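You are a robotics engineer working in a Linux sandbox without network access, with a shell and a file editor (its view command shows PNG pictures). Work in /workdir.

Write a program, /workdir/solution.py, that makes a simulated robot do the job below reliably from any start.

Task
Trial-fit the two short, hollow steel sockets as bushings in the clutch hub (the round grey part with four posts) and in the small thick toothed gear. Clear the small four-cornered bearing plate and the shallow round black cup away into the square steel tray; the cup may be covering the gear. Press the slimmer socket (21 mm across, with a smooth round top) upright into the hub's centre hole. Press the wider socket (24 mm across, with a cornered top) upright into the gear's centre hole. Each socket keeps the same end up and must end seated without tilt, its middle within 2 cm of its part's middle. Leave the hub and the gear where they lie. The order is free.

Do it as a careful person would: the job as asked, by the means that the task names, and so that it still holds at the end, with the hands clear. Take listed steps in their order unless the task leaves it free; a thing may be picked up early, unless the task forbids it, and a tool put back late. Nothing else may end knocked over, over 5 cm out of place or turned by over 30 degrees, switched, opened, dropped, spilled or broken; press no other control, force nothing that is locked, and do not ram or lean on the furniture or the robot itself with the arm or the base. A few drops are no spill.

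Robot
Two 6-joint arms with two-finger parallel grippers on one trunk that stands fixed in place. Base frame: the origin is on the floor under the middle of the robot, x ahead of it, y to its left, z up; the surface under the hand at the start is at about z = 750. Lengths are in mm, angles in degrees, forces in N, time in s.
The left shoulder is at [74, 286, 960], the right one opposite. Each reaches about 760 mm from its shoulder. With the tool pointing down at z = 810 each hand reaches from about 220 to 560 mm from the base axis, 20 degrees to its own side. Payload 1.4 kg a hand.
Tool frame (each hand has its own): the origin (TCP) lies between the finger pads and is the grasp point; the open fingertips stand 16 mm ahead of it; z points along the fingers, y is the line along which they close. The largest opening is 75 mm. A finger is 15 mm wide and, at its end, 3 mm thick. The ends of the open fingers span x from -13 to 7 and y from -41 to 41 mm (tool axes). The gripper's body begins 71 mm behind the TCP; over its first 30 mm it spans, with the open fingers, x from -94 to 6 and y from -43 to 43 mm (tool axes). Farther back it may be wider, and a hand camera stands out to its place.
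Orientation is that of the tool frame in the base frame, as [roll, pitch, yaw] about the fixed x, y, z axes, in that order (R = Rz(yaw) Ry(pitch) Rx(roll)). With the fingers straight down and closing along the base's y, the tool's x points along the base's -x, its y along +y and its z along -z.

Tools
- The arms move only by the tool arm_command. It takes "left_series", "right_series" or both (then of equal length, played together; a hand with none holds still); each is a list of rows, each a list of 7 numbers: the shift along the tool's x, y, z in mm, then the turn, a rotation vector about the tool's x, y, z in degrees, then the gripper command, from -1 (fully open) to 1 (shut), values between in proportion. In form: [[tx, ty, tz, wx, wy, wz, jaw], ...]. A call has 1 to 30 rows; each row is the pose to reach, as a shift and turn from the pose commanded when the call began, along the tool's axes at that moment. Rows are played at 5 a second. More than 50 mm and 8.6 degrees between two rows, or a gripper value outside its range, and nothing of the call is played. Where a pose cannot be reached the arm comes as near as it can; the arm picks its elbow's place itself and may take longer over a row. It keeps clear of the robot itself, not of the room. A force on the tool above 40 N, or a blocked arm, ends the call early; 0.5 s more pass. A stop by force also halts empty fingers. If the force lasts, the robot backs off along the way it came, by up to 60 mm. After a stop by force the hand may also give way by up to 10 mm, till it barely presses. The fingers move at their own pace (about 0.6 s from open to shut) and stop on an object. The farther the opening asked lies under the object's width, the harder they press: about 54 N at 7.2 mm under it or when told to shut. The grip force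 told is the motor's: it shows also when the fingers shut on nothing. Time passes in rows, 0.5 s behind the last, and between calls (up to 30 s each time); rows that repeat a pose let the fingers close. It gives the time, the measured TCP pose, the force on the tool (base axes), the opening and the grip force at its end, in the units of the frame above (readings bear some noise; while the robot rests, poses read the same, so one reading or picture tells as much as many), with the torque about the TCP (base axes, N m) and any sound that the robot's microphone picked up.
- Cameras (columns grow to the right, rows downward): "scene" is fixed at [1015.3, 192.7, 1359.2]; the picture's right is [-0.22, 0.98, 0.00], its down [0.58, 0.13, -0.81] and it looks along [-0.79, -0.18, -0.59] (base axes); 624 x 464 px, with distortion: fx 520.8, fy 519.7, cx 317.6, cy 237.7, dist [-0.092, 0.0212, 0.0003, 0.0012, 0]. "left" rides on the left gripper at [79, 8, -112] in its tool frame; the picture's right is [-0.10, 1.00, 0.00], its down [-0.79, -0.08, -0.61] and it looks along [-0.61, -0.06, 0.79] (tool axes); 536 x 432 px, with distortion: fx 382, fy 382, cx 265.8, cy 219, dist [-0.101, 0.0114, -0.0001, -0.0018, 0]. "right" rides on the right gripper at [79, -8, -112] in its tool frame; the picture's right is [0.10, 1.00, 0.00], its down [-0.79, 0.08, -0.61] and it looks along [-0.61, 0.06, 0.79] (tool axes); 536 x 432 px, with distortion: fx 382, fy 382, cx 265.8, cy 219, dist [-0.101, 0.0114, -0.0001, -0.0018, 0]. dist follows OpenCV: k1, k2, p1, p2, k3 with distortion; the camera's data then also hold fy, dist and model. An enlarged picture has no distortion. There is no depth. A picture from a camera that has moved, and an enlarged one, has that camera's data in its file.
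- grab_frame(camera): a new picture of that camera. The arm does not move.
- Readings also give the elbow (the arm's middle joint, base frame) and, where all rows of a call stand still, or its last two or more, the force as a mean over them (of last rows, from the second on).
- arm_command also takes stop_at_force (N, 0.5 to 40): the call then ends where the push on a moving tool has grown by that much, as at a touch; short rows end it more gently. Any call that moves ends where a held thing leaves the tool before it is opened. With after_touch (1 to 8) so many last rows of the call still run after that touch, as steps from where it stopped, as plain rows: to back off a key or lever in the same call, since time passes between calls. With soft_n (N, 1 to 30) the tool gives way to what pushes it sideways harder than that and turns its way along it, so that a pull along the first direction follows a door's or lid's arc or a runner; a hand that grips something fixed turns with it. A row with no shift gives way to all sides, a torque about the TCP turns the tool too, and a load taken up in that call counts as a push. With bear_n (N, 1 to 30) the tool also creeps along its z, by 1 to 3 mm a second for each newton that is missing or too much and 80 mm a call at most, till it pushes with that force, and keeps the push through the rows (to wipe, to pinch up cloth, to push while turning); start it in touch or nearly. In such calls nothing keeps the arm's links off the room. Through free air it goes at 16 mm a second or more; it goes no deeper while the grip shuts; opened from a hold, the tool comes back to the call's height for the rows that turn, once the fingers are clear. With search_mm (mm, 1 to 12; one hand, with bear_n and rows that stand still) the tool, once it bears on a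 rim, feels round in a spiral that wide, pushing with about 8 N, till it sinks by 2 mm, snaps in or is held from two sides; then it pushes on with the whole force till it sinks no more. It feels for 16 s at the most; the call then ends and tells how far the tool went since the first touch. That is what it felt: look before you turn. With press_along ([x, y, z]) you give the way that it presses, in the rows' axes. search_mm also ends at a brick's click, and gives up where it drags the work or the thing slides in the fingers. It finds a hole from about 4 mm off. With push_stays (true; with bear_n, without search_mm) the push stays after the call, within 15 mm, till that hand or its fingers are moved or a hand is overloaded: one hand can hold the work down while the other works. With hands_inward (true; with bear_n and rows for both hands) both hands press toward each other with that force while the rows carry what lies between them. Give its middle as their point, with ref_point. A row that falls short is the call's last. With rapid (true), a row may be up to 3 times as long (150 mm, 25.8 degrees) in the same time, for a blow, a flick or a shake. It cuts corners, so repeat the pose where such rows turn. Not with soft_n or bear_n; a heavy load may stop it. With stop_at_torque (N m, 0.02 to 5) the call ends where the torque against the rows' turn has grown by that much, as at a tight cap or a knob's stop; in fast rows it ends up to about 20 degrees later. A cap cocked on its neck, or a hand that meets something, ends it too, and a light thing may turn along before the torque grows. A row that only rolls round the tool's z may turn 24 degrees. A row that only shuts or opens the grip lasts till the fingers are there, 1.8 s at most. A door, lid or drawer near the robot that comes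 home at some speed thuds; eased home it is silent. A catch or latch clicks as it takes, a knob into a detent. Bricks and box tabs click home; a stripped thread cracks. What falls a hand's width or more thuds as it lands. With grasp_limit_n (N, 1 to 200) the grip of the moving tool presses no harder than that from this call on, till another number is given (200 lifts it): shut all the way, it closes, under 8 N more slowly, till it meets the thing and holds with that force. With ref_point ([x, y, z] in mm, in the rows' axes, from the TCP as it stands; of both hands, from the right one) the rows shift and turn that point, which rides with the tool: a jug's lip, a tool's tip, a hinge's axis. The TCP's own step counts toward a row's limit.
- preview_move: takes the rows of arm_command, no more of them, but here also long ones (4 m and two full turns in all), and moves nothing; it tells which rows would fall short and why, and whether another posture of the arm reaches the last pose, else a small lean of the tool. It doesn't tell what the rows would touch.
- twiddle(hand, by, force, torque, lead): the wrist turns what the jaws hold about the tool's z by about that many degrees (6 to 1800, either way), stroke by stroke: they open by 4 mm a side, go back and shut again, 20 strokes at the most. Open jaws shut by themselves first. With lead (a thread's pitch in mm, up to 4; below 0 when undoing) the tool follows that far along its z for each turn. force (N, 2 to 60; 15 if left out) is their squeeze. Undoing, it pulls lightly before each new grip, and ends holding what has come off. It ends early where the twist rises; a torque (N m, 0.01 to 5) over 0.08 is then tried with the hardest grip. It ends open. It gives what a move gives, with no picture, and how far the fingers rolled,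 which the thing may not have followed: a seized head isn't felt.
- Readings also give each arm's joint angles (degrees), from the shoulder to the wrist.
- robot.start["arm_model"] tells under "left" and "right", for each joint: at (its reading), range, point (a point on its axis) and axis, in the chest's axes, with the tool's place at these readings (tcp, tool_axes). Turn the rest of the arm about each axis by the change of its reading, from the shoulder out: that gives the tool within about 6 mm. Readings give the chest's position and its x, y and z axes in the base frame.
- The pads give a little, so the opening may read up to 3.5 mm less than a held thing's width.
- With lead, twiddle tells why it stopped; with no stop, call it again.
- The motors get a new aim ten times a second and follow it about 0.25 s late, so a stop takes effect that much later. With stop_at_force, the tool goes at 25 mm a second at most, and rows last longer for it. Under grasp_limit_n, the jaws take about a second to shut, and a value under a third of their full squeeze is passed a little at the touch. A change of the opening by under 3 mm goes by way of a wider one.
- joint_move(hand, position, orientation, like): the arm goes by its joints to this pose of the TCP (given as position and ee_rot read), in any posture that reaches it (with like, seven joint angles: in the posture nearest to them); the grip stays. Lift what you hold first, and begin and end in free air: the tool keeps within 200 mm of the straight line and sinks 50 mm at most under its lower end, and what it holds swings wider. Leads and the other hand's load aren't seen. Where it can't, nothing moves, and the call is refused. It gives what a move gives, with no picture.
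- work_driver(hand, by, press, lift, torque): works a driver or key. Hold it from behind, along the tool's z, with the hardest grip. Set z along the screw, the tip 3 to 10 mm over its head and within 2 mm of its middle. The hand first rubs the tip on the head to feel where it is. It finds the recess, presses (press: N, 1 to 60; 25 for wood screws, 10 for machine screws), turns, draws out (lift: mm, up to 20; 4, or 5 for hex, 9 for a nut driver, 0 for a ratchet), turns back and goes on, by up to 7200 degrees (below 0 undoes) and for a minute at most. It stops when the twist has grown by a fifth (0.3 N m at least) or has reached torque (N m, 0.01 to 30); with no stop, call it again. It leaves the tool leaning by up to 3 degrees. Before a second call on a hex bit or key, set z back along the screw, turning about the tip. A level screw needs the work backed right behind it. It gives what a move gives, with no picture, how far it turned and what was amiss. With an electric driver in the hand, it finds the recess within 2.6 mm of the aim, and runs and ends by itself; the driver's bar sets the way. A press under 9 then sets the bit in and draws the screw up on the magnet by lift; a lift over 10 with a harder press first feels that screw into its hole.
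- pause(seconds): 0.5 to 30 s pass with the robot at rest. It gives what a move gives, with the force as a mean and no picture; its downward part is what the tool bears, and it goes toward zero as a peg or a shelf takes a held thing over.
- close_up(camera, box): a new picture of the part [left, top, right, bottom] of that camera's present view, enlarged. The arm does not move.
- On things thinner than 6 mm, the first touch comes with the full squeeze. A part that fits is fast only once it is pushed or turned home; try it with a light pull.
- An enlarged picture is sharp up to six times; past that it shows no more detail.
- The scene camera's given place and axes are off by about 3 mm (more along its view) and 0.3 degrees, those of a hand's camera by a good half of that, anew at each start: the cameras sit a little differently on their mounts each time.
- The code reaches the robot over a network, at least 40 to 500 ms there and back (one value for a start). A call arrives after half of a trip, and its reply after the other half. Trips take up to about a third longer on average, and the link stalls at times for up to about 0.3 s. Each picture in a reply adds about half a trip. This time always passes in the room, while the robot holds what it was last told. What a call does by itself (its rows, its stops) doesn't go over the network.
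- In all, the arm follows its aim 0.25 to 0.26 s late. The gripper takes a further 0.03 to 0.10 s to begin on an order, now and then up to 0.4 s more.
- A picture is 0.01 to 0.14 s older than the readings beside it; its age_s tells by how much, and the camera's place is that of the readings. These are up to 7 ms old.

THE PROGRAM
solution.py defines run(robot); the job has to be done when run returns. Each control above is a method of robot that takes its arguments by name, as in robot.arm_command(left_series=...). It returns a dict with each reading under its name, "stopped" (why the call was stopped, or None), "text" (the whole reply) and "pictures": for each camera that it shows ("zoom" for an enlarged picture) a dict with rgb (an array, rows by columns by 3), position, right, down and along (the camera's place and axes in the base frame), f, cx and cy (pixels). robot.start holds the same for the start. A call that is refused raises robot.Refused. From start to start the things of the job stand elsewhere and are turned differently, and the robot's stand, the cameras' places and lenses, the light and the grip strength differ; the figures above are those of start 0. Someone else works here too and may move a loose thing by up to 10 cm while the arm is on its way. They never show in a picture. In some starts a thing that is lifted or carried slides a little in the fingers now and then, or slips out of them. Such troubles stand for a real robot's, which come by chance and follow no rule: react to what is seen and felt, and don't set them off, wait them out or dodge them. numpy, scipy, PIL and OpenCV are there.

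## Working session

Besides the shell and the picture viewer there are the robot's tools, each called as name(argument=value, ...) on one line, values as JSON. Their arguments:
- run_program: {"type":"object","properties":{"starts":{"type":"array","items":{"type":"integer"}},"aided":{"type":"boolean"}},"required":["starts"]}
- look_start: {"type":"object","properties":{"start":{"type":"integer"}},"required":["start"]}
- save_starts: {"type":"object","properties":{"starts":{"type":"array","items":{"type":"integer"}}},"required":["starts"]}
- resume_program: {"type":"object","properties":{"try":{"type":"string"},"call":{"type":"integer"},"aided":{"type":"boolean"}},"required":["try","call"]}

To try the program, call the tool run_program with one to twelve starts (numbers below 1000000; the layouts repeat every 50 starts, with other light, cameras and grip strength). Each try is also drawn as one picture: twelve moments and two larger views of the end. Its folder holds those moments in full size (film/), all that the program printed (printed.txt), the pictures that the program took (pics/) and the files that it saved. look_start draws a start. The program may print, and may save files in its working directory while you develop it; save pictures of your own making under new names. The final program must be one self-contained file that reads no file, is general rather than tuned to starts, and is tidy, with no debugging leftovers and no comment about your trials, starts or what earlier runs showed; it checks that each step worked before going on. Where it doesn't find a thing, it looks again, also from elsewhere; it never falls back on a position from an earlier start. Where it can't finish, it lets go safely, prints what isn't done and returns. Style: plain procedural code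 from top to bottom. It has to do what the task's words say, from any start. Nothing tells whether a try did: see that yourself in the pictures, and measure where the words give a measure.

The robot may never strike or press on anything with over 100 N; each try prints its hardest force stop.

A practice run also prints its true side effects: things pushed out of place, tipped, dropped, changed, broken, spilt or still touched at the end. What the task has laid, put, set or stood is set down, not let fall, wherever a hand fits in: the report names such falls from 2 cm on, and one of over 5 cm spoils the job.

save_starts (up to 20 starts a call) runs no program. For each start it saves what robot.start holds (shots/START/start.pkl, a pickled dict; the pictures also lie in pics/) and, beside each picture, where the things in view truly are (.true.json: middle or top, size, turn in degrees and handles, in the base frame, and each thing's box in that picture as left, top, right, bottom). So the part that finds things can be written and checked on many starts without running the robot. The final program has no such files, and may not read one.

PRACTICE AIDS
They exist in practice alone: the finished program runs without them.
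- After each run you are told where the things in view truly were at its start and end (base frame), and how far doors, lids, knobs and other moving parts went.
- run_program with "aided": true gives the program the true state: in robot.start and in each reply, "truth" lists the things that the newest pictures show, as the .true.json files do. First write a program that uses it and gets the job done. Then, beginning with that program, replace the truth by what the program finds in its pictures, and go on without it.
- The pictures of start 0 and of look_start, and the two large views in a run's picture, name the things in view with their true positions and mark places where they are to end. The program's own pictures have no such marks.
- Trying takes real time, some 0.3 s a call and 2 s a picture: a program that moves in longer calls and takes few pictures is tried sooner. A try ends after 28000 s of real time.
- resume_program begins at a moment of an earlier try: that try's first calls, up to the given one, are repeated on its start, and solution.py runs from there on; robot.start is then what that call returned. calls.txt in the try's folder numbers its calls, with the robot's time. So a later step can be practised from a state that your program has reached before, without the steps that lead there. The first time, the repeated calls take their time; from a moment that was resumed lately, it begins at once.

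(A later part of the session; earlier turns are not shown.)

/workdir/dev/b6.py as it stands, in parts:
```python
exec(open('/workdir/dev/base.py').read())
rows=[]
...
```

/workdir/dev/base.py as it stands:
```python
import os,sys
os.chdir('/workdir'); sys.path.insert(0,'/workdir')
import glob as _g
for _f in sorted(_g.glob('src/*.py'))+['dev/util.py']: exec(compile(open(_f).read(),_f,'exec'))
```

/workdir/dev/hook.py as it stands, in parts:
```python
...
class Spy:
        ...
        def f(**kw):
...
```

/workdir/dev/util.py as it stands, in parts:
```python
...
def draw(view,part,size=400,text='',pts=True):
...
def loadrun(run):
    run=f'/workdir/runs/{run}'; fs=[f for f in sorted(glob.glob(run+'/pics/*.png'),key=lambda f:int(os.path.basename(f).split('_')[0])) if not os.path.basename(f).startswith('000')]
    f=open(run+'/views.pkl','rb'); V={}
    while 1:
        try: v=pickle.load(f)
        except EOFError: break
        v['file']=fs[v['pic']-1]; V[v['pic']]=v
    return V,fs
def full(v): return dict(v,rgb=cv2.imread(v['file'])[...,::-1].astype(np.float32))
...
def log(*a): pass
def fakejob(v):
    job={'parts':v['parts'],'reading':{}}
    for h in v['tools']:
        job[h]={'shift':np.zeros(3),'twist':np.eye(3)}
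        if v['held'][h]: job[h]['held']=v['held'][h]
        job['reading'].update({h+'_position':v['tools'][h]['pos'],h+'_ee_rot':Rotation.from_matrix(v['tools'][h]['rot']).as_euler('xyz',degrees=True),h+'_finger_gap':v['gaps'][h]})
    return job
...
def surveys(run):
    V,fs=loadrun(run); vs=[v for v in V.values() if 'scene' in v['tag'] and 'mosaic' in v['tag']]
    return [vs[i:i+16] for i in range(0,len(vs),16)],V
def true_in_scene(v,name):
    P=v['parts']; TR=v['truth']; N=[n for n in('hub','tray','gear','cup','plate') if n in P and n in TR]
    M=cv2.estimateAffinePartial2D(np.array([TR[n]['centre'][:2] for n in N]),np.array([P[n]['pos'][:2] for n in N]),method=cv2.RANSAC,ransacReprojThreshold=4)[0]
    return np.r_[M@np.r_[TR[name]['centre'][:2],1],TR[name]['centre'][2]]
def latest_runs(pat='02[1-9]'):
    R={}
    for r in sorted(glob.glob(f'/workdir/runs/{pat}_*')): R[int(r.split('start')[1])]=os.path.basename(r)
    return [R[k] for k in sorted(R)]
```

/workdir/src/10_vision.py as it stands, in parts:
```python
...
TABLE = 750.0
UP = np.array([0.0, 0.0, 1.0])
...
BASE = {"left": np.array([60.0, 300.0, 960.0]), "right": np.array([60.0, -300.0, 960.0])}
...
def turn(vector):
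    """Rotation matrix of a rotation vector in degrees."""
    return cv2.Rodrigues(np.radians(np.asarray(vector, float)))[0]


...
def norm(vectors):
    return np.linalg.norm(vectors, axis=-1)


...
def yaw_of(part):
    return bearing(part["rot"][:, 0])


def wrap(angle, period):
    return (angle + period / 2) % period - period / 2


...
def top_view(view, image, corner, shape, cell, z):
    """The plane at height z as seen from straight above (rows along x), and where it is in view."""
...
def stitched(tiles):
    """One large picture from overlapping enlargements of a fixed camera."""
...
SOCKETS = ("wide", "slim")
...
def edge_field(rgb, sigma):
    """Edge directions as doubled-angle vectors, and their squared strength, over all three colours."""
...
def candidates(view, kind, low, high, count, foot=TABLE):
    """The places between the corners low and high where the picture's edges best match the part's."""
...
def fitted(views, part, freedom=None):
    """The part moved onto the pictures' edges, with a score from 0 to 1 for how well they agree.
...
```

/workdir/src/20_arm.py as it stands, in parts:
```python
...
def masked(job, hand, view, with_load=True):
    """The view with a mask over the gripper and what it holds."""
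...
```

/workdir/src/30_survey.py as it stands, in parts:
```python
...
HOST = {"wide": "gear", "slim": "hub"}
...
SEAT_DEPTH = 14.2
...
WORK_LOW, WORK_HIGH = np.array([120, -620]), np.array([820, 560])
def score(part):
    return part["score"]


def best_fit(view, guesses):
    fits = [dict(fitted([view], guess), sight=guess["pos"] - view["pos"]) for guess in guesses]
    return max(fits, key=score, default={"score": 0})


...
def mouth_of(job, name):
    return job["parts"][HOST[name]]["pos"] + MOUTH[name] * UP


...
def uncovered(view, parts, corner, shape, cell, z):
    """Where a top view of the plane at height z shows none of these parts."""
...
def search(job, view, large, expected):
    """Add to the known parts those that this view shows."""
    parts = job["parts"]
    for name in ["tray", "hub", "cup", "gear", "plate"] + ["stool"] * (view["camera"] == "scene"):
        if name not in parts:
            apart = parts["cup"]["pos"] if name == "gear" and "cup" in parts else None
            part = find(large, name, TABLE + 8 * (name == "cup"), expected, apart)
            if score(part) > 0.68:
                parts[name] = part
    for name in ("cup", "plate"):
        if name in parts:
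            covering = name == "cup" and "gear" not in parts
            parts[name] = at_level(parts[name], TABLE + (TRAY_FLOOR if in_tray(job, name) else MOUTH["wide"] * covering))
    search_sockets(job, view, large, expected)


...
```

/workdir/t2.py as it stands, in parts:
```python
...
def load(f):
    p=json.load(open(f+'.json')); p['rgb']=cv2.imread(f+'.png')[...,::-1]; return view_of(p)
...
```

View /workdir/v/b6.png

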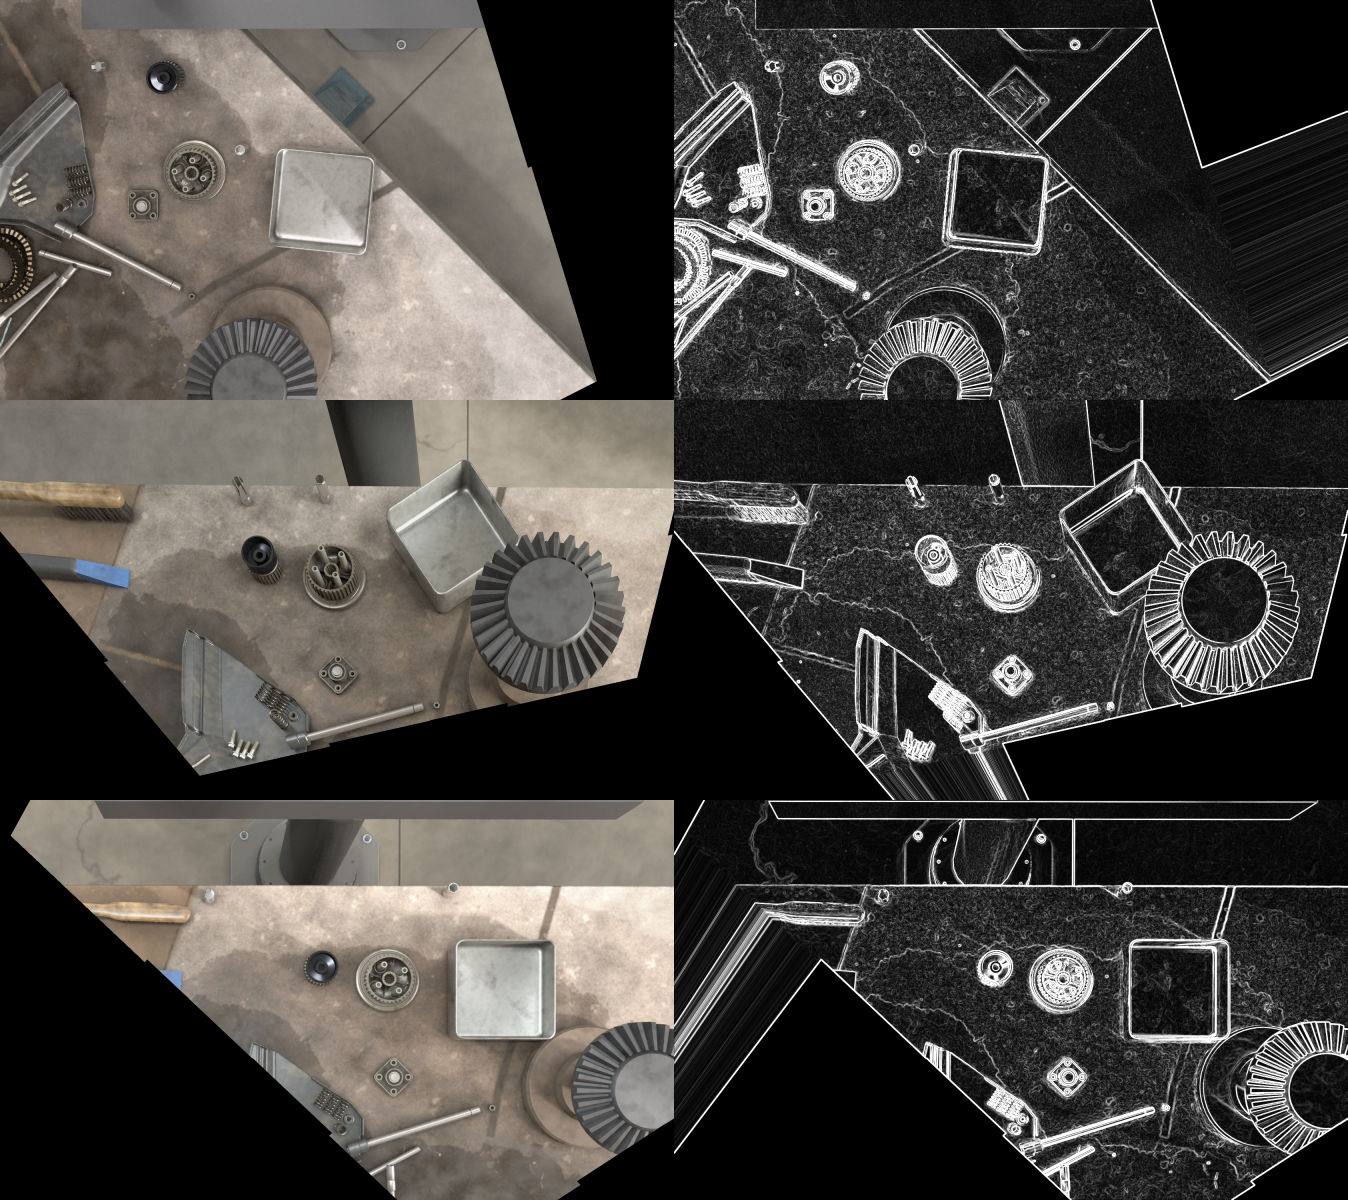

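```bash
cd /workdir && cat > dev/b5.py <<'E'
exec(open('/workdir/dev/base.py').read())
rows=[]
for run in latest_runs():
    S,V=surveys(run); view=stitched([full(v) for v in S[0]])
    Z=[v for v in V.values() if 'search_sockets' in v['tag']][:2]
    if len(Z)<2: continue
    parts={k:p for k,p in Z[0]['parts'].items() if k not in SOCKETS}
    cell, z = 0.7, TABLE + 22
    shape = ((WORK_HIGH - WORK_LOW) / cell).astype(int)
    rgb, seen = top_view(view, view["rgb"], WORK_LOW, shape, cell, z)
    power = edge_field(rgb, 0.6)[..., 2]; coarse=edge_field(rgb, 1.5)[..., 2]
    free = seen * uncovered(view, parts, WORK_LOW, shape, cell, z)
    grid=WORK_LOW+cell*np.dstack(np.indices(shape))
    near=(free>0)&(norm(grid-parts['hub']['pos'][:2])<130)
    usual=np.median(power[near]); usualc=np.median(coarse[near])
    strong = power / (power + 12 * usual)
    radii = cell * norm(np.dstack(np.mgrid[-45:46, -45:46]))
    disc, band = (area / np.float32(area.sum()) for area in ((radii > 6) & (radii < 12), (radii > 19) & (radii < 31)))
    inner, outer, room = (cv2.filter2D(image, -1, kernel) for image, kernel in ((strong * free, disc), (strong * free, band), (free, band)))
    outer=(outer+0.02)/(room+0.02); contrast = inner - 1.3*outer
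    for k in range(25):
        _, best, _, (j, i) = cv2.minMaxLoc(contrast); cv2.circle(contrast, (j, i), 30, -1, -1); p=grid[i,j]
        d={n:norm(true_in_scene(Z[0],n)[:2]-p) for n in SOCKETS}; n=min(d,key=d.get)
        sl=np.s_[max(i-60,0):i+60,max(j-60,0):j+60]; r=norm(grid[sl]-p); m=(r>19)&(r<40)&(free[sl]>0)
        col=lambda c:np.log(c[...,0]+1)-np.log(c[...,2]+1)
        q=np.r_[p,TABLE]; reach=min(norm(p-b[:2]) for b in BASE.values())
        if reach>700 and d[n]>12: continue
        F=[score(best_fit(view,candidates(view,kk,q-6,q+6,2)+[dict(kind=kk,pos=q,rot=turn([0,0,a])) for a in (0,20,40)])) for kk in SOCKETS]
        rows.append([int(run[9:]),(1+SOCKETS.index(n))*(d[n]<12),*p,reach,k,inner[i,j],outer[i,j],np.sqrt(np.percentile(coarse[sl][m],50)/usualc),np.median(col(rgb[sl][m]))-np.median(col(rgb[near])),*F])
np.save('v/blobs.npy',np.array(rows))
E
python dev/b5.py; python - <<'E'
import numpy as np
np.set_printoptions(precision=2,suppress=True,linewidth=200)
R=np.load('/workdir/v/blobs.npy'); T=R[R[:,1]>0]; F=R[R[:,1]==0]
print(len(T),len(F)); print('run k x y reach rank inner outer tex col fw fs'); print(np.percentile(T,[0,5,25,50,95,100],axis=0))
F=F[(F[:,7]<0.3)&(F[:,6]>0.3)&(F[:,10:].max(1)>0.5)]; print(len(F)); print(F[np.argsort(-F[:,10:].max(1))][:30])
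E
```

```text
60 504
run k x y reach rank inner outer tex col fw fs
[[   0.      1.    235.5  -445.    222.27    0.      0.44    0.08    0.41   -0.13    0.51    0.39]
 [   1.      1.    269.73 -337.97  231.97    0.      0.48    0.12    0.8    -0.08    0.54    0.46]
 [   7.      1.    325.45 -226.6   319.36    0.      0.53    0.13    1.     -0.06    0.6     0.57]
 [  14.5     1.5   381.1  -126.85  362.72    1.      0.57    0.15    1.08   -0.05    0.65    0.7 ]
 [  29.      2.    514.34  170.86  485.8    12.35    0.67    0.21    1.5     0.01    0.85    0.83]
 [  31.      2.    537.2   206.7   508.94   21.      0.72    0.26    1.87    0.04    0.91    0.92]]
60
[[   5.      0.    199.1    81.4   259.1     1.      0.45    0.05    0.41   -0.22    0.91    0.89]
 [   2.      0.    641.5   -27.1   642.35   17.      0.6     0.29    1.16   -0.08    0.87    0.86]
 [  12.      0.    178.1   204.6   151.82    3.      0.54    0.14    0.59   -0.15    0.84    0.84]
 [  31.      0.    689.8   -70.5   670.31    3.      0.75    0.29    1.23   -0.2     0.81    0.84]
 [  16.      0.    685.6   -80.3   663.06   13.      0.6     0.29    1.36   -0.15    0.74    0.79]
 [  14.      0.    696.8  -132.1   658.56    6.      0.65    0.25    1.83   -0.1     0.63    0.77]
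 [  24.      0.    691.9  -134.2   653.29    9.      0.63    0.29    1.77   -0.14    0.67    0.75]
 [  12.      0.    638.7   -82.4   618.26   14.      0.63    0.27    1.64   -0.08    0.63    0.73]
 [   5.      0.    478.4  -508.    467.25    7.      0.63    0.25    1.75   -0.1     0.61    0.73]
 [  14.      0.    182.3    -9.6   315.1     3.      0.45    0.09    0.42   -0.22    0.72    0.71]
 [   6.      0.    222.2   311.    162.57    5.      0.53    0.16    0.63   -0.2     0.5     0.69]
 [   6.      0.    288.7   187.1   255.05    0.      0.65    0.13    0.45   -0.2     0.57    0.69]
 [  20.      0.    738.8  -135.6   698.42   12.      0.65    0.28    1.84   -0.07    0.64    0.69]
 [  12.      0.    171.8   -40.4   282.65    0.      0.57    0.12    0.6    -0.14    0.62    0.67]
 [  18.      0.    290.1   147.2   276.21   16.      0.45    0.11    0.7    -0.21    0.47    0.66]
 [  20.      0.    228.5   177.3   208.44    2.      0.53    0.12    0.54   -0.2     0.53    0.66]
 [  19.      0.    271.2   101.    290.18    2.      0.56    0.1     0.5    -0.21    0.52    0.66]
 [   6.      0.    216.6    68.8   279.24    1.      0.55    0.08    0.63   -0.17    0.51    0.65]
 [  20.      0.    221.5   -40.4   305.74    5.      0.43    0.07    0.56   -0.17    0.43    0.64]
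 [  23.      0.    257.9   108.7   275.25    3.      0.56    0.12    0.71   -0.2     0.51    0.63]
 [   8.      0.    278.2   -70.5   316.67    1.      0.54    0.07    0.47   -0.17    0.47    0.63]
 [  19.      0.    213.8   210.2   178.1     6.      0.44    0.07    0.44   -0.21    0.49    0.63]
 [  19.      0.    206.8    -6.1   328.52    4.      0.46    0.08    0.64   -0.2     0.43    0.62]
 [  13.      0.    709.4   110.8   676.4     3.      0.57    0.2     1.3    -0.02    0.61    0.5 ]
 [  18.      0.    284.5   -74.7   318.06    2.      0.52    0.1     0.64   -0.18    0.48    0.61]
 [  23.      0.    253.7  -113.9   268.61    0.      0.52    0.08    0.43   -0.2     0.49    0.6 ]
 [  31.      0.    206.8  -169.2   196.62    2.      0.44    0.05    0.36   -0.19    0.35    0.6 ]
 [  20.      0.    287.3    65.3   326.73    6.      0.55    0.16    0.51   -0.2     0.53    0.58]
 [   3.      0.    297.8   -34.1   356.72    1.      0.48    0.07    0.67   -0.19    0.43    0.58]
 [  11.      0.    207.5   -73.3   270.46    4.      0.43    0.04    0.41   -0.17    0.32    0.58]]
```

```bash
cd /workdir && cat > dev/b7.py <<'E'
exec(open('/workdir/dev/base.py').read())
def in_hole(view,name,mouth):
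    guesses=[{"kind":name,"pos":mouth-depth*UP,"rot":turn([0,0,yaw]),"sunk":SEAT_DEPTH+1} for depth in np.arange(0,15,1.4) for yaw in range(0,60,12)]
    return sorted((fitted([view],g,[0.3,0.3,3,0,0,5]) for g in guesses),key=score,reverse=True)
ims=[]
for run in [os.path.basename(r) for r in sorted(glob.glob('runs/029_*'))]:
    V,fs=loadrun(run); done=set()
    for k,v in V.items():
        if not v['tag'].startswith('look'): continue
        h=v['tag'].split()[1]
        for name in SOCKETS:
            if v['held'][h] or HOST[name] not in v['parts'] or name not in v['parts']: continue
            job=fakejob(v); m=mouth_of(job,name); T=v['truth']
            if norm(v['tools'][h]['pos']-m)>45 or norm(np.subtract(T[name]['centre'],T[HOST[name]]['centre'])[:2])>3: continue
            d=m[2]-(T[name]['centre'][2]-14)
            if (name,round(d)) in done: continue
            done.add((name,round(d))); w=masked(job,h,full(v)); t=time.time(); F=in_hole(w,name,m)
            alt=next(f for f in F if abs(f['pos'][2]-F[0]['pos'][2])>3)
            print(run[9:],name,'true %.1f fit %.1f s%.2f y%d alt %.1f %.2f'%(d,m[2]-F[0]['pos'][2],score(F[0]),wrap(yaw_of(F[0])-T[name]['yaw'],60),m[2]-alt['pos'][2],score(alt)))
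            ims.append(draw(w,F[0],230))
print(time.time()-t); cv2.imwrite('v/b7.png',np.vstack([np.hstack(ims[:6]),np.hstack(ims[6:12])]))
E
python dev/b7.py
```

```text
11 wide true 9.9 fit 9.4 s0.65 y0 alt 15.0 0.49
11 wide true 13.9 fit 14.9 s0.74 y0 alt 11.3 0.47
11 slim true 6.3 fit 7.7 s0.91 y0 alt 4.6 0.70
11 slim true 14.3 fit 15.3 s0.81 y-1 alt 3.7 0.49
16 wide true 11.9 fit 11.5 s0.65 y0 alt 8.4 0.33
16 wide true 13.9 fit 14.7 s0.66 y0 alt 11.6 0.40
16 slim true 8.3 fit 8.4 s0.89 y0 alt -0.6 0.72
16 slim true 14.3 fit 14.0 s0.91 y-1 alt 10.8 0.38
18 wide true 11.9 fit 12.5 s0.73 y-1 alt 9.5 0.44
18 wide true 13.9 fit 14.3 s0.80 y1 alt 10.8 0.50
18 slim true 7.3 fit 8.7 s0.90 y-2 alt 4.2 0.63
18 slim true 14.3 fit 15.4 s0.91 y1 alt 11.9 0.81
19 wide true 12.9 fit 13.1 s0.74 y0 alt 10.0 0.44
19 wide true 13.9 fit 15.8 s0.85 y1 alt 12.6 0.56
19 wide true 3.9 fit 6.0 s0.73 y-2 alt 10.5 0.68
19 slim true 9.3 fit 10.2 s0.87 y-1 alt 2.6 0.51
19 slim true 14.3 fit 14.8 s0.85 y0 alt 3.2 0.48
22 wide true 13.9 fit 13.8 s0.68 y0 alt 10.8 0.38
22 wide true 12.9 fit 14.0 s0.76 y0 alt 9.9 0.33
22 slim true 7.3 fit 5.3 s0.78 y0 alt 2.2 0.65
22 slim true 14.3 fit 13.4 s0.80 y0 alt 6.5 0.45
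24 wide true 13.9 fit 12.7 s0.80 y0 alt 9.7 0.37
24 wide true 10.9 fit 14.9 s0.61 y0 alt 10.4 0.58
24 slim true 5.3 fit 6.9 s0.86 y1 alt 15.0 0.39
24 slim true 14.3 fit 15.5 s0.87 y2 alt 12.4 0.82
26 wide true 10.9 fit 10.9 s0.69 y-1 alt 22.1 0.65
26 wide true 13.9 fit 16.0 s0.74 y-5 alt 11.2 0.47
26 slim true 10.3 fit 10.2 s0.89 y0 alt 7.2 0.84
26 slim true 14.3 fit 13.3 s0.83 y0 alt 5.3 0.48
29 wide true 13.9 fit 14.5 s0.73 y2 alt 9.9 0.62
29 wide true 2.9 fit 7.2 s0.73 y-2 alt 3.8 0.70
0.9237077236175537
```

```bash
cd /workdir && wc -l src/*.py dev/*.py && cat build.sh && cat src/10_vision.py
```

```text
   361 src/10_vision.py
   301 src/20_arm.py
   174 src/30_survey.py
   110 src/40_plan.py
   142 src/50_handle.py
   149 src/60_press.py
    61 src/70_run.py
    10 dev/a1.py
    16 dev/a2.py
     4 dev/a3.py
    16 dev/a4.py
     9 dev/aided.py
    19 dev/b1.py
    17 dev/b2.py
    13 dev/b3.py
    17 dev/b4.py
    30 dev/b5.py
    10 dev/b6.py
    21 dev/b7.py
     4 dev/base.py
    28 dev/base0.py
     4 dev/ed.py
    46 dev/exp1.py
     3 dev/exp10.py
    22 dev/exp2.py
    18 dev/exp3.py
    36 dev/exp4.py
    48 dev/exp5.py
    23 dev/exp6.py
    51 dev/exp7.py
    14 dev/exp8.py
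     3 dev/exp9.py
    33 dev/expb.py
    57 dev/hook.py
    12 dev/kin2.py
    17 dev/plan_test.py
    73 dev/util.py
    75 dev/vis0.py
  2047 total
#!/bin/bash
cd /workdir; cat src/*.py dev/hook.py "$@" > solution.py; python -m py_compile solution.py && python -m pyflakes solution.py 2>/dev/null | head
import cv2
import numpy as np
from scipy.optimize import least_squares
from scipy.spatial.transform import Rotation

TABLE = 750.0
UP = np.array([0.0, 0.0, 1.0])
HANDS = ("left", "right")
BASE = {"left": np.array([60.0, 300.0, 960.0]), "right": np.array([60.0, -300.0, 960.0])}


# ---------------------------------------------------------------- geometry

def turn(vector):
    """Rotation matrix of a rotation vector in degrees."""
    return cv2.Rodrigues(np.radians(np.asarray(vector, float)))[0]


def turn_vector(rot):
    return Rotation.from_matrix(rot).as_rotvec(degrees=True)


def norm(vectors):
    return np.linalg.norm(vectors, axis=-1)


def unit(vectors):
    return vectors / (norm(vectors)[..., None] + 1e-9)


def bearing(vector):
    return np.degrees(np.arctan2(vector[1], vector[0]))


def yaw_of(part):
    return bearing(part["rot"][:, 0])


def wrap(angle, period):
    return (angle + period / 2) % period - period / 2


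def nudged(thing, change):
    """A copy of a camera or part, shifted by change[:3] and turned by change[3:]."""
    return dict(thing, pos=thing["pos"] + change[:3], rot=turn(change[3:]) @ thing["rot"])


# ---------------------------------------------------------------- cameras

def view_of(picture):
    u, _, vt = np.linalg.svd(np.array([picture["right"], picture["down"], picture["along"]], float).T)
    return {"rgb": np.asarray(picture["rgb"], np.float32),
            "pos": np.array(picture["position"], float), "rot": u @ vt,
            "f": np.array([picture["f"], picture.get("fy", picture["f"])], float),
            "c": np.array([picture["cx"], picture["cy"]], float),
            "dist": np.array(picture.get("dist", np.zeros(5)), float)}


def project(view, points):
    local = (np.asarray(points, float) - view["pos"]) @ view["rot"]
    depth = np.maximum(local[..., 2], 1.0)
    x, y = np.clip(local[..., 0] / depth, -1.5, 1.5), np.clip(local[..., 1] / depth, -1.5, 1.5)
    if view["dist"].any():
        k1, k2, p1, p2, k3 = view["dist"]
        r2 = x * x + y * y
        gain = 1 + r2 * (k1 + r2 * (k2 + r2 * k3))
        x, y = (x * gain + 2 * p1 * x * y + p2 * (r2 + 2 * x * x),
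                y * gain + p1 * (r2 + 2 * y * y) + 2 * p2 * x * y)
    return np.stack([x, y], -1) * view["f"] + view["c"]


def on_level(view, pixels, z):
    """Where the rays through these pixels meet the horizontal plane at height z."""
    lens = np.array([[view["f"][0], 0, view["c"][0]], [0, view["f"][1], view["c"][1]], [0, 0, 1]])
    flat = cv2.undistortPoints(np.asarray(pixels, float).reshape(-1, 1, 2), lens, view["dist"])[:, 0]
    rays = np.c_[flat, np.ones(len(flat))] @ view["rot"].T
    return view["pos"] + rays * ((z - view["pos"][2]) / np.minimum(rays[:, 2:], -0.05))


def in_picture(view, pixels, border=3):
    size = np.array(view["rgb"].shape[1::-1])
    return ((pixels >= border) & (pixels < size - 1 - border)).all(-1)


def sample(image, pixels):
    return cv2.remap(image, pixels.astype(np.float32), None, cv2.INTER_LINEAR, borderMode=cv2.BORDER_REPLICATE)


def blur(image, sigma):
    return cv2.GaussianBlur(image, (0, 0), sigma)


def top_view(view, image, corner, shape, cell, z):
    """The plane at height z as seen from straight above (rows along x), and where it is in view."""
    points = np.empty((*shape, 3))
    points[..., 0] = corner[0] + cell * np.arange(shape[0])[:, None]
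    points[..., 1] = corner[1] + cell * np.arange(shape[1])
    points[..., 2] = z
    pixels = project(view, points)
    return sample(image, pixels), in_picture(view, pixels)


def stitched(tiles):
    """One large picture from overlapping enlargements of a fixed camera."""
    f = np.mean([tile["f"][0] for tile in tiles])
    size = np.array(tiles[0]["rgb"].shape[1::-1])
    low = np.min([-tile["c"] / tile["f"] for tile in tiles], 0) * f
    high = np.max([(size - tile["c"]) / tile["f"] for tile in tiles], 0) * f
    ramps = [np.minimum(np.arange(n), np.arange(n)[::-1]).clip(0, 40) for n in size]
    feather = np.outer(ramps[1], ramps[0]).astype(np.float32)[..., None]
    total = 0
    for tile in tiles:
        scale = f / tile["f"]
        place = np.c_[np.diag(scale), -tile["c"] * scale - low]
        total = total + cv2.warpAffine(np.dstack([tile["rgb"] * feather, feather]), place, (high - low).astype(int))
    return dict(tiles[0], rgb=total[..., :3] / (total[..., 3:] + 1e-6), f=np.array([f, f]), c=-low)


# ---------------------------------------------------------------- locating a camera by the bench's grain

MAP_CORNER = np.array([-50.0, -850.0])
MAP_CELL = 0.75
MAP_SHAPE = np.array([1400, 2260])
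GRAIN_SEARCHES = ((24, 3), (45, 8, 3), (80, 8, 3))


def grain(view, corner, shape):
    """The fine mottling of the bench top, freed of shading."""
    grey, seen = top_view(view, blur(view["rgb"].mean(2), 0.6), corner, shape, MAP_CELL, TABLE)
    weight = seen.astype(np.float32)
    fine, coarse = (blur(np.log(grey + 12) * weight, s) / (blur(weight, s) + 1e-6) for s in (1.2, 5.3))
    return np.tanh((fine - coarse) / 0.05) * weight


def peak_offset(before, peak, after):
    return 0.5 * (after - before) / np.maximum(2 * peak - before - after, 1e-6)


def grain_matches(view, chart, search, stride):
    """Pixels of the view, and the places on the chart that show the same patch of bench."""
    half = 18
    middle = on_level(view, [[view["c"][0], 100]], TABLE)[0, :2]
    span = min(1.2 * (view["pos"][2] - TABLE) + 80, 280)
    low, high = (np.clip((middle + s - MAP_CORNER) / MAP_CELL, search, MAP_SHAPE - search).astype(int)
                 for s in (-span, span))
    found = []
    if (high - low).min() > 2 * half:
        seen = grain(view, MAP_CORNER + low * MAP_CELL, high - low)
        for i in range(half, seen.shape[0] - half, stride):
            for j in range(half, seen.shape[1] - half, stride):
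                patch = seen[i - half:i + half + 1, j - half:j + half + 1]
                if np.count_nonzero(patch) < 0.99 * patch.size:
                    continue
                row, col, wide = low[0] + i, low[1] + j, half + search
                fit = cv2.matchTemplate(chart[row - wide:row + wide + 1, col - wide:col + wide + 1], patch,
                                        cv2.TM_CCOEFF_NORMED)
                _, best, _, (q, p) = cv2.minMaxLoc(fit)
                if best > 0.5 and 0 < min(p, q) and max(p, q) < 2 * search:
                    found.append([row, col, row - search + p + peak_offset(*fit[p - 1:p + 2, q]),
                                  col - search + q + peak_offset(*fit[p, q - 1:q + 2])])
    places = MAP_CORNER + np.reshape(found, (-1, 2, 2)) * MAP_CELL
    places = np.concatenate([places, np.full((len(places), 2, 1), TABLE)], -1)
    return places[:, 0], places[:, 1]


def located(view, chart, searches):
    """The view with its camera where the bench's grain shows it to be, or None."""
    change = np.zeros(6)
    for search in searches:
        guess = nudged(view, change)
        expected, places = grain_matches(guess, chart, search, 26 if search > 10 else 16)
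        if len(places) < 12:
            return None
        if search > 10:
            keep = cv2.findHomography(expected[:, :2], places[:, :2], cv2.RANSAC, 2.0)[1].ravel() > 0
            expected, places = expected[keep], places[keep]
        pixels = project(guess, expected)

        def misfit(x):
            return np.r_[(project(nudged(view, x), places) - pixels).ravel(), x / 50]

        change = least_squares(misfit, change, loss="soft_l1", f_scale=0.5).x
        change = least_squares(misfit, change, loss="cauchy", f_scale=0.25).x
    agreeing = (norm(misfit(change)[:-6].reshape(-1, 2)) < 0.8).sum()
    return dict(nudged(view, change), agreeing=agreeing) if agreeing >= 30 and norm(change[3:]) < 14 else None


# ---------------------------------------------------------------- the parts' edges

def ring(radius, z, middle=(0, 0)):
    """Rows of [point, tangent] along a level circle."""
    a = np.linspace(0, 2 * np.pi, int(np.clip(6 * radius, 24, 150)), endpoint=False)
    return np.c_[middle[0] + radius * np.cos(a), middle[1] + radius * np.sin(a), 0 * a + z, -np.sin(a), np.cos(a), 0 * a]


def line(start, end, count):
    return np.c_[np.linspace(start, end, count), np.tile(unit(np.subtract(end, start).astype(float)), (count, 1))]


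def spun(edges, rot):
    return np.c_[edges[:, :3] @ rot.T, edges[:, 3:] @ rot.T]


def all_round(edges, times):
    return np.vstack([spun(edges, turn([0, 0, 360 * k / times])) for k in range(times)])


SOCKETS = ("wide", "slim")
SOCKET_RADIUS, SOCKET_HEIGHT, SOCKET_FLOOR = 9.2, 28.0, 12.5
SOCKET_FOOT = np.vstack([ring(9.2, 0.7), ring(9.2, 9.5)])
EDGES = {
    "hub": np.vstack([ring(12.6, 18), ring(37.2, 21), ring(51.3, 5.5), ring(55.6, 5.5)]),
    "posts": np.vstack([ring(12.5, 18), ring(37.2, 20.8),
                        all_round(np.vstack([ring(r, 31.8, middle=(25.6, 0)) for r in (3.1, 4.9)]), 4)]),
    "cup": np.vstack([ring(27.9, 13.5), ring(24.5, 13.5), ring(11, 7.5), ring(6, 7.5)]),
    "gear": np.vstack([ring(26.2, 14.5), ring(21.7, 13.9), ring(12.9, 13.9), ring(8.7, 13.9)]),
    "plate": np.vstack([ring(9.6, 11), ring(13.4, 11), ring(15.6, 11),
                        all_round(np.vstack([line([26.2, -17, 5], [26.2, 17, 5], 30),
                                             ring(5.9, 5, middle=(17.5, 17.5)),
                                             ring(3.3, 5, middle=(17.5, 17.5))]), 4)]),
    "tray": all_round(line([84, -68, 39], [84, 68, 39], 70), 4),
    "stool": ring(55, 167),
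    "slim": np.vstack([SOCKET_FOOT, ring(9.25, 26.8),
                       all_round(np.vstack([line([-3.4, 7.05, 28], [3.4, 7.05, 28], 10),
                                            line([8.1, 0, 16], [8.1, 0, 26], 5)]), 6)]),
    "wide": np.vstack([SOCKET_FOOT,
                       all_round(np.vstack([line([-2.8, 8.55, 28], [2.8, 8.55, 28], 7),
                                            line([9.15, -0.7, SOCKET_FLOOR], [9.15, 0.7, SOCKET_FLOOR], 3),
                                            line([-3.55, 8.5, 13], [-3.55, 8.5, 26], 9),
                                            line([3.55, 8.5, 13], [3.55, 8.5, 26], 9)]), 6)]),
}
YAWS = {"plate": np.arange(0, 90, 4.0), "tray": np.arange(0, 90, 2.0), "posts": np.arange(0, 90, 3.0),
        "slim": np.arange(0, 60, 6.0), "wide": np.arange(0, 60, 6.0)}


def socket_edges(kind, eye):
    """Those edges of a socket that it does not hide itself, and its two flanks, as seen from that direction."""
    edges, slant = EDGES[kind], max(norm(eye[:2]), 1e-3)
    points, way = edges[:, :3], eye / slant
    ahead = points[:, :2] @ way[:2]
    within = np.sqrt((ahead ** 2 + SOCKET_RADIUS ** 2 - norm(points[:, :2]) ** 2).clip(0)) - ahead
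    out = points + within[:, None] * way
    shown = (within < 0.2) & (ahead > 1.5) | (out[:, 2] > SOCKET_HEIGHT + (kind == "slim") * (points[:, 2] < 26.5))
    shown &= (within < 0.2) | (points[:, 2] >= SOCKET_FLOOR)
    if kind == "wide":
        shown |= (abs(wrap(bearing(out.T), 60)) < 5) & (np.minimum(points, out)[:, 2] > SOCKET_FLOOR)
    shown &= (edges[:, 5] == 0) | (np.arange(len(edges)) * slant % 1 < slant)
    flank = SOCKET_RADIUS * np.cross(way, UP)
    return np.vstack([edges[shown]] + [line(side * flank + 2 * UP, side * flank + 25 * UP, int(2 + 24 * slant))
                                       for side in (-1, 1)])


def outline(view, part):
    """Points and tangents of those edges of the part that the camera can see."""
    if part["kind"] in SOCKETS:
        edges = socket_edges(part["kind"], unit((view["pos"] - part["pos"]) @ part["rot"] - SOCKET_HEIGHT / 2 * UP))
        edges = edges[edges[:, 2] > part.get("sunk", 0)]
    else:
        edges = part["edges"] if "edges" in part else EDGES[part["kind"]]
    return part["pos"] + edges[:, :3] @ part["rot"].T, edges[:, 3:] @ part["rot"].T


def edge_field(rgb, sigma):
    """Edge directions as doubled-angle vectors, and their squared strength, over all three colours."""
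    logs = blur(np.log(rgb + 12), sigma)
    gx, gy = cv2.Scharr(logs, -1, 1, 0) / 32, cv2.Scharr(logs, -1, 0, 1) / 32
    mean = np.full((1, 3), 1 / 3, np.float32)
    xx, yy, xy = (cv2.transform(product, mean) for product in (gx * gx, gy * gy, gx * gy))
    return np.dstack([xx - yy, 2 * xy, xx + yy])


def candidates(view, kind, low, high, count, foot=TABLE):
    """The places between the corners low and high where the picture's edges best match the part's."""
    cell = 1.5 if kind in ("tray", "stool") else 0.7
    edges = EDGES[kind][EDGES[kind][:, 2] > 26.5 * (kind in SOCKETS)]
    half = int(norm(edges[:, :2]).max() / cell) + 3
    corner = np.asarray(low[:2]) - half * cell
    shape = ((np.asarray(high[:2]) - low[:2]) / cell).astype(int) + 2 * half + 1
    pixels_per_cell = cell * view["f"][0] / norm(view["pos"] - np.r_[corner + shape * cell / 2, foot])
    image = blur(view["rgb"], 0.4 * pixels_per_cell)
    fields = {}
    for z in np.unique(edges[:, 2]):
        rgb, seen = top_view(view, image, corner, shape, cell, foot + z)
        field = edge_field(rgb, 0.5)
        fields[z] = [blur(field[..., k] * seen / (field[..., 2] + 0.04 ** 2), 0.7) for k in (0, 1)]
    best, best_yaw = np.full(shape, -1, np.float32), np.zeros(shape, np.float32)
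    for yaw in YAWS.get(kind, [0.0]):
        spin = turn([0, 0, yaw]).T
        cells = np.round(edges[:, :3] @ spin / cell).astype(int) + half
        tx, ty, _ = (edges[:, 3:6] @ spin).T
        match = 0
        for z, field in fields.items():
            for layer, weight in zip(field, (tx * tx - ty * ty, -2 * tx * ty)):
                kernel = np.zeros((2 * half + 1, 2 * half + 1), np.float32)
                np.add.at(kernel, (cells[:, 0], cells[:, 1]), weight * (edges[:, 2] == z) / len(edges))
                match = match + cv2.filter2D(layer, -1, kernel)
        best_yaw[match > best] = yaw
        best = np.maximum(best, match)
    best, best_yaw = best[half:-half, half:-half].copy(), best_yaw[half:-half, half:-half]
    found = []
    for _ in range(count):
        _, match, _, (j, i) = cv2.minMaxLoc(best)
        if match > 0.1:
            found.append({"kind": kind, "pos": np.array([low[0] + i * cell, low[1] + j * cell, foot]),
                          "rot": turn([0, 0, best_yaw[i, j]]), "match": match})
        cv2.circle(best, (j, i), max(3, half // 5), -1, -1)
    return found


def edge_profiles(view, part, offsets):
    """For each visible model point: its pixel, its normal, and the edge strength across it."""
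    if "field" not in view:
        view["field"] = edge_field(view["rgb"], 0.9)
    points, tangents = outline(view, part)
    pixels = project(view, points)
    normals = unit(project(view, points + 0.1 * tangents) - pixels) @ [[0, 1], [-1, 0]]
    keep = in_picture(view, pixels)
    if "hidden" in view:
        keep &= sample(view["hidden"], pixels[None])[0] == 0
    field = sample(view["field"], pixels[:, None] + normals[:, None] * offsets[:, None])
    nx, ny = normals.T[..., None]
    across = field[..., 0] * (nx * nx - ny * ny) + field[..., 1] * 2 * nx * ny
    return points[keep], pixels[keep], normals[keep], across[keep], field[keep, :, 2], keep.mean()


def fitted(views, part, freedom=None):
    """The part moved onto the pictures' edges, with a score from 0 to 1 for how well they agree.

    freedom tells how far each of the six coordinates may be expected to change."""
    if freedom is None:
        freedom = [5, 5, 0, 0, 0, 5 * (part["kind"] in YAWS)]
    x = np.zeros(6)
    for reach in (1.6, 1.0, 0.6):
        now = nudged(part, x * freedom)
        terms = []
        for view in views:
            scale = view["f"][0] / norm(part["pos"] - view["pos"])
            offsets = np.linspace(-1, 1, 17) * max(reach * scale, 2.0)
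            points, pixels, normals, across, power, _ = edge_profiles(view, now, offsets)
            strength = across / np.sqrt(power + 1e-6)
            rows, k = np.arange(len(points)), strength[:, 1:-1].argmax(1) + 1
            peak = strength[rows, k].clip(0)
            fine = peak_offset(strength[rows, k - 1], peak, strength[rows, k + 1]).clip(-1, 1)
            targets = pixels + normals * (offsets[k] + fine * (offsets[1] - offsets[0]))[:, None]
            terms.append((view, (points - now["pos"]) @ now["rot"], targets,
                          normals * (peak / (peak + 0.02) / scale)[:, None]))

        def misfit(x):
            moved = nudged(part, x * freedom)
            return np.concatenate([0.3 * x] + [
                ((project(view, moved["pos"] + local @ moved["rot"].T) - targets) * weights).sum(1)
                for view, local, targets, weights in terms])

        x = least_squares(misfit, x, loss="soft_l1", f_scale=0.1).x
    part = nudged(part, x * freedom)
    scores = []
    for view in views:
        scale = view["f"][0] / norm(part["pos"] - view["pos"])
        _, _, _, across, power, shown = edge_profiles(view, part, np.linspace(-1, 1, 5) * max(0.3 * scale, 0.7))
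        scores.append((across / (power + 0.02 ** 2)).max(1).mean() if shown > 0.3 else 0.0)
    return dict(part, score=float(np.mean(scores)))
```

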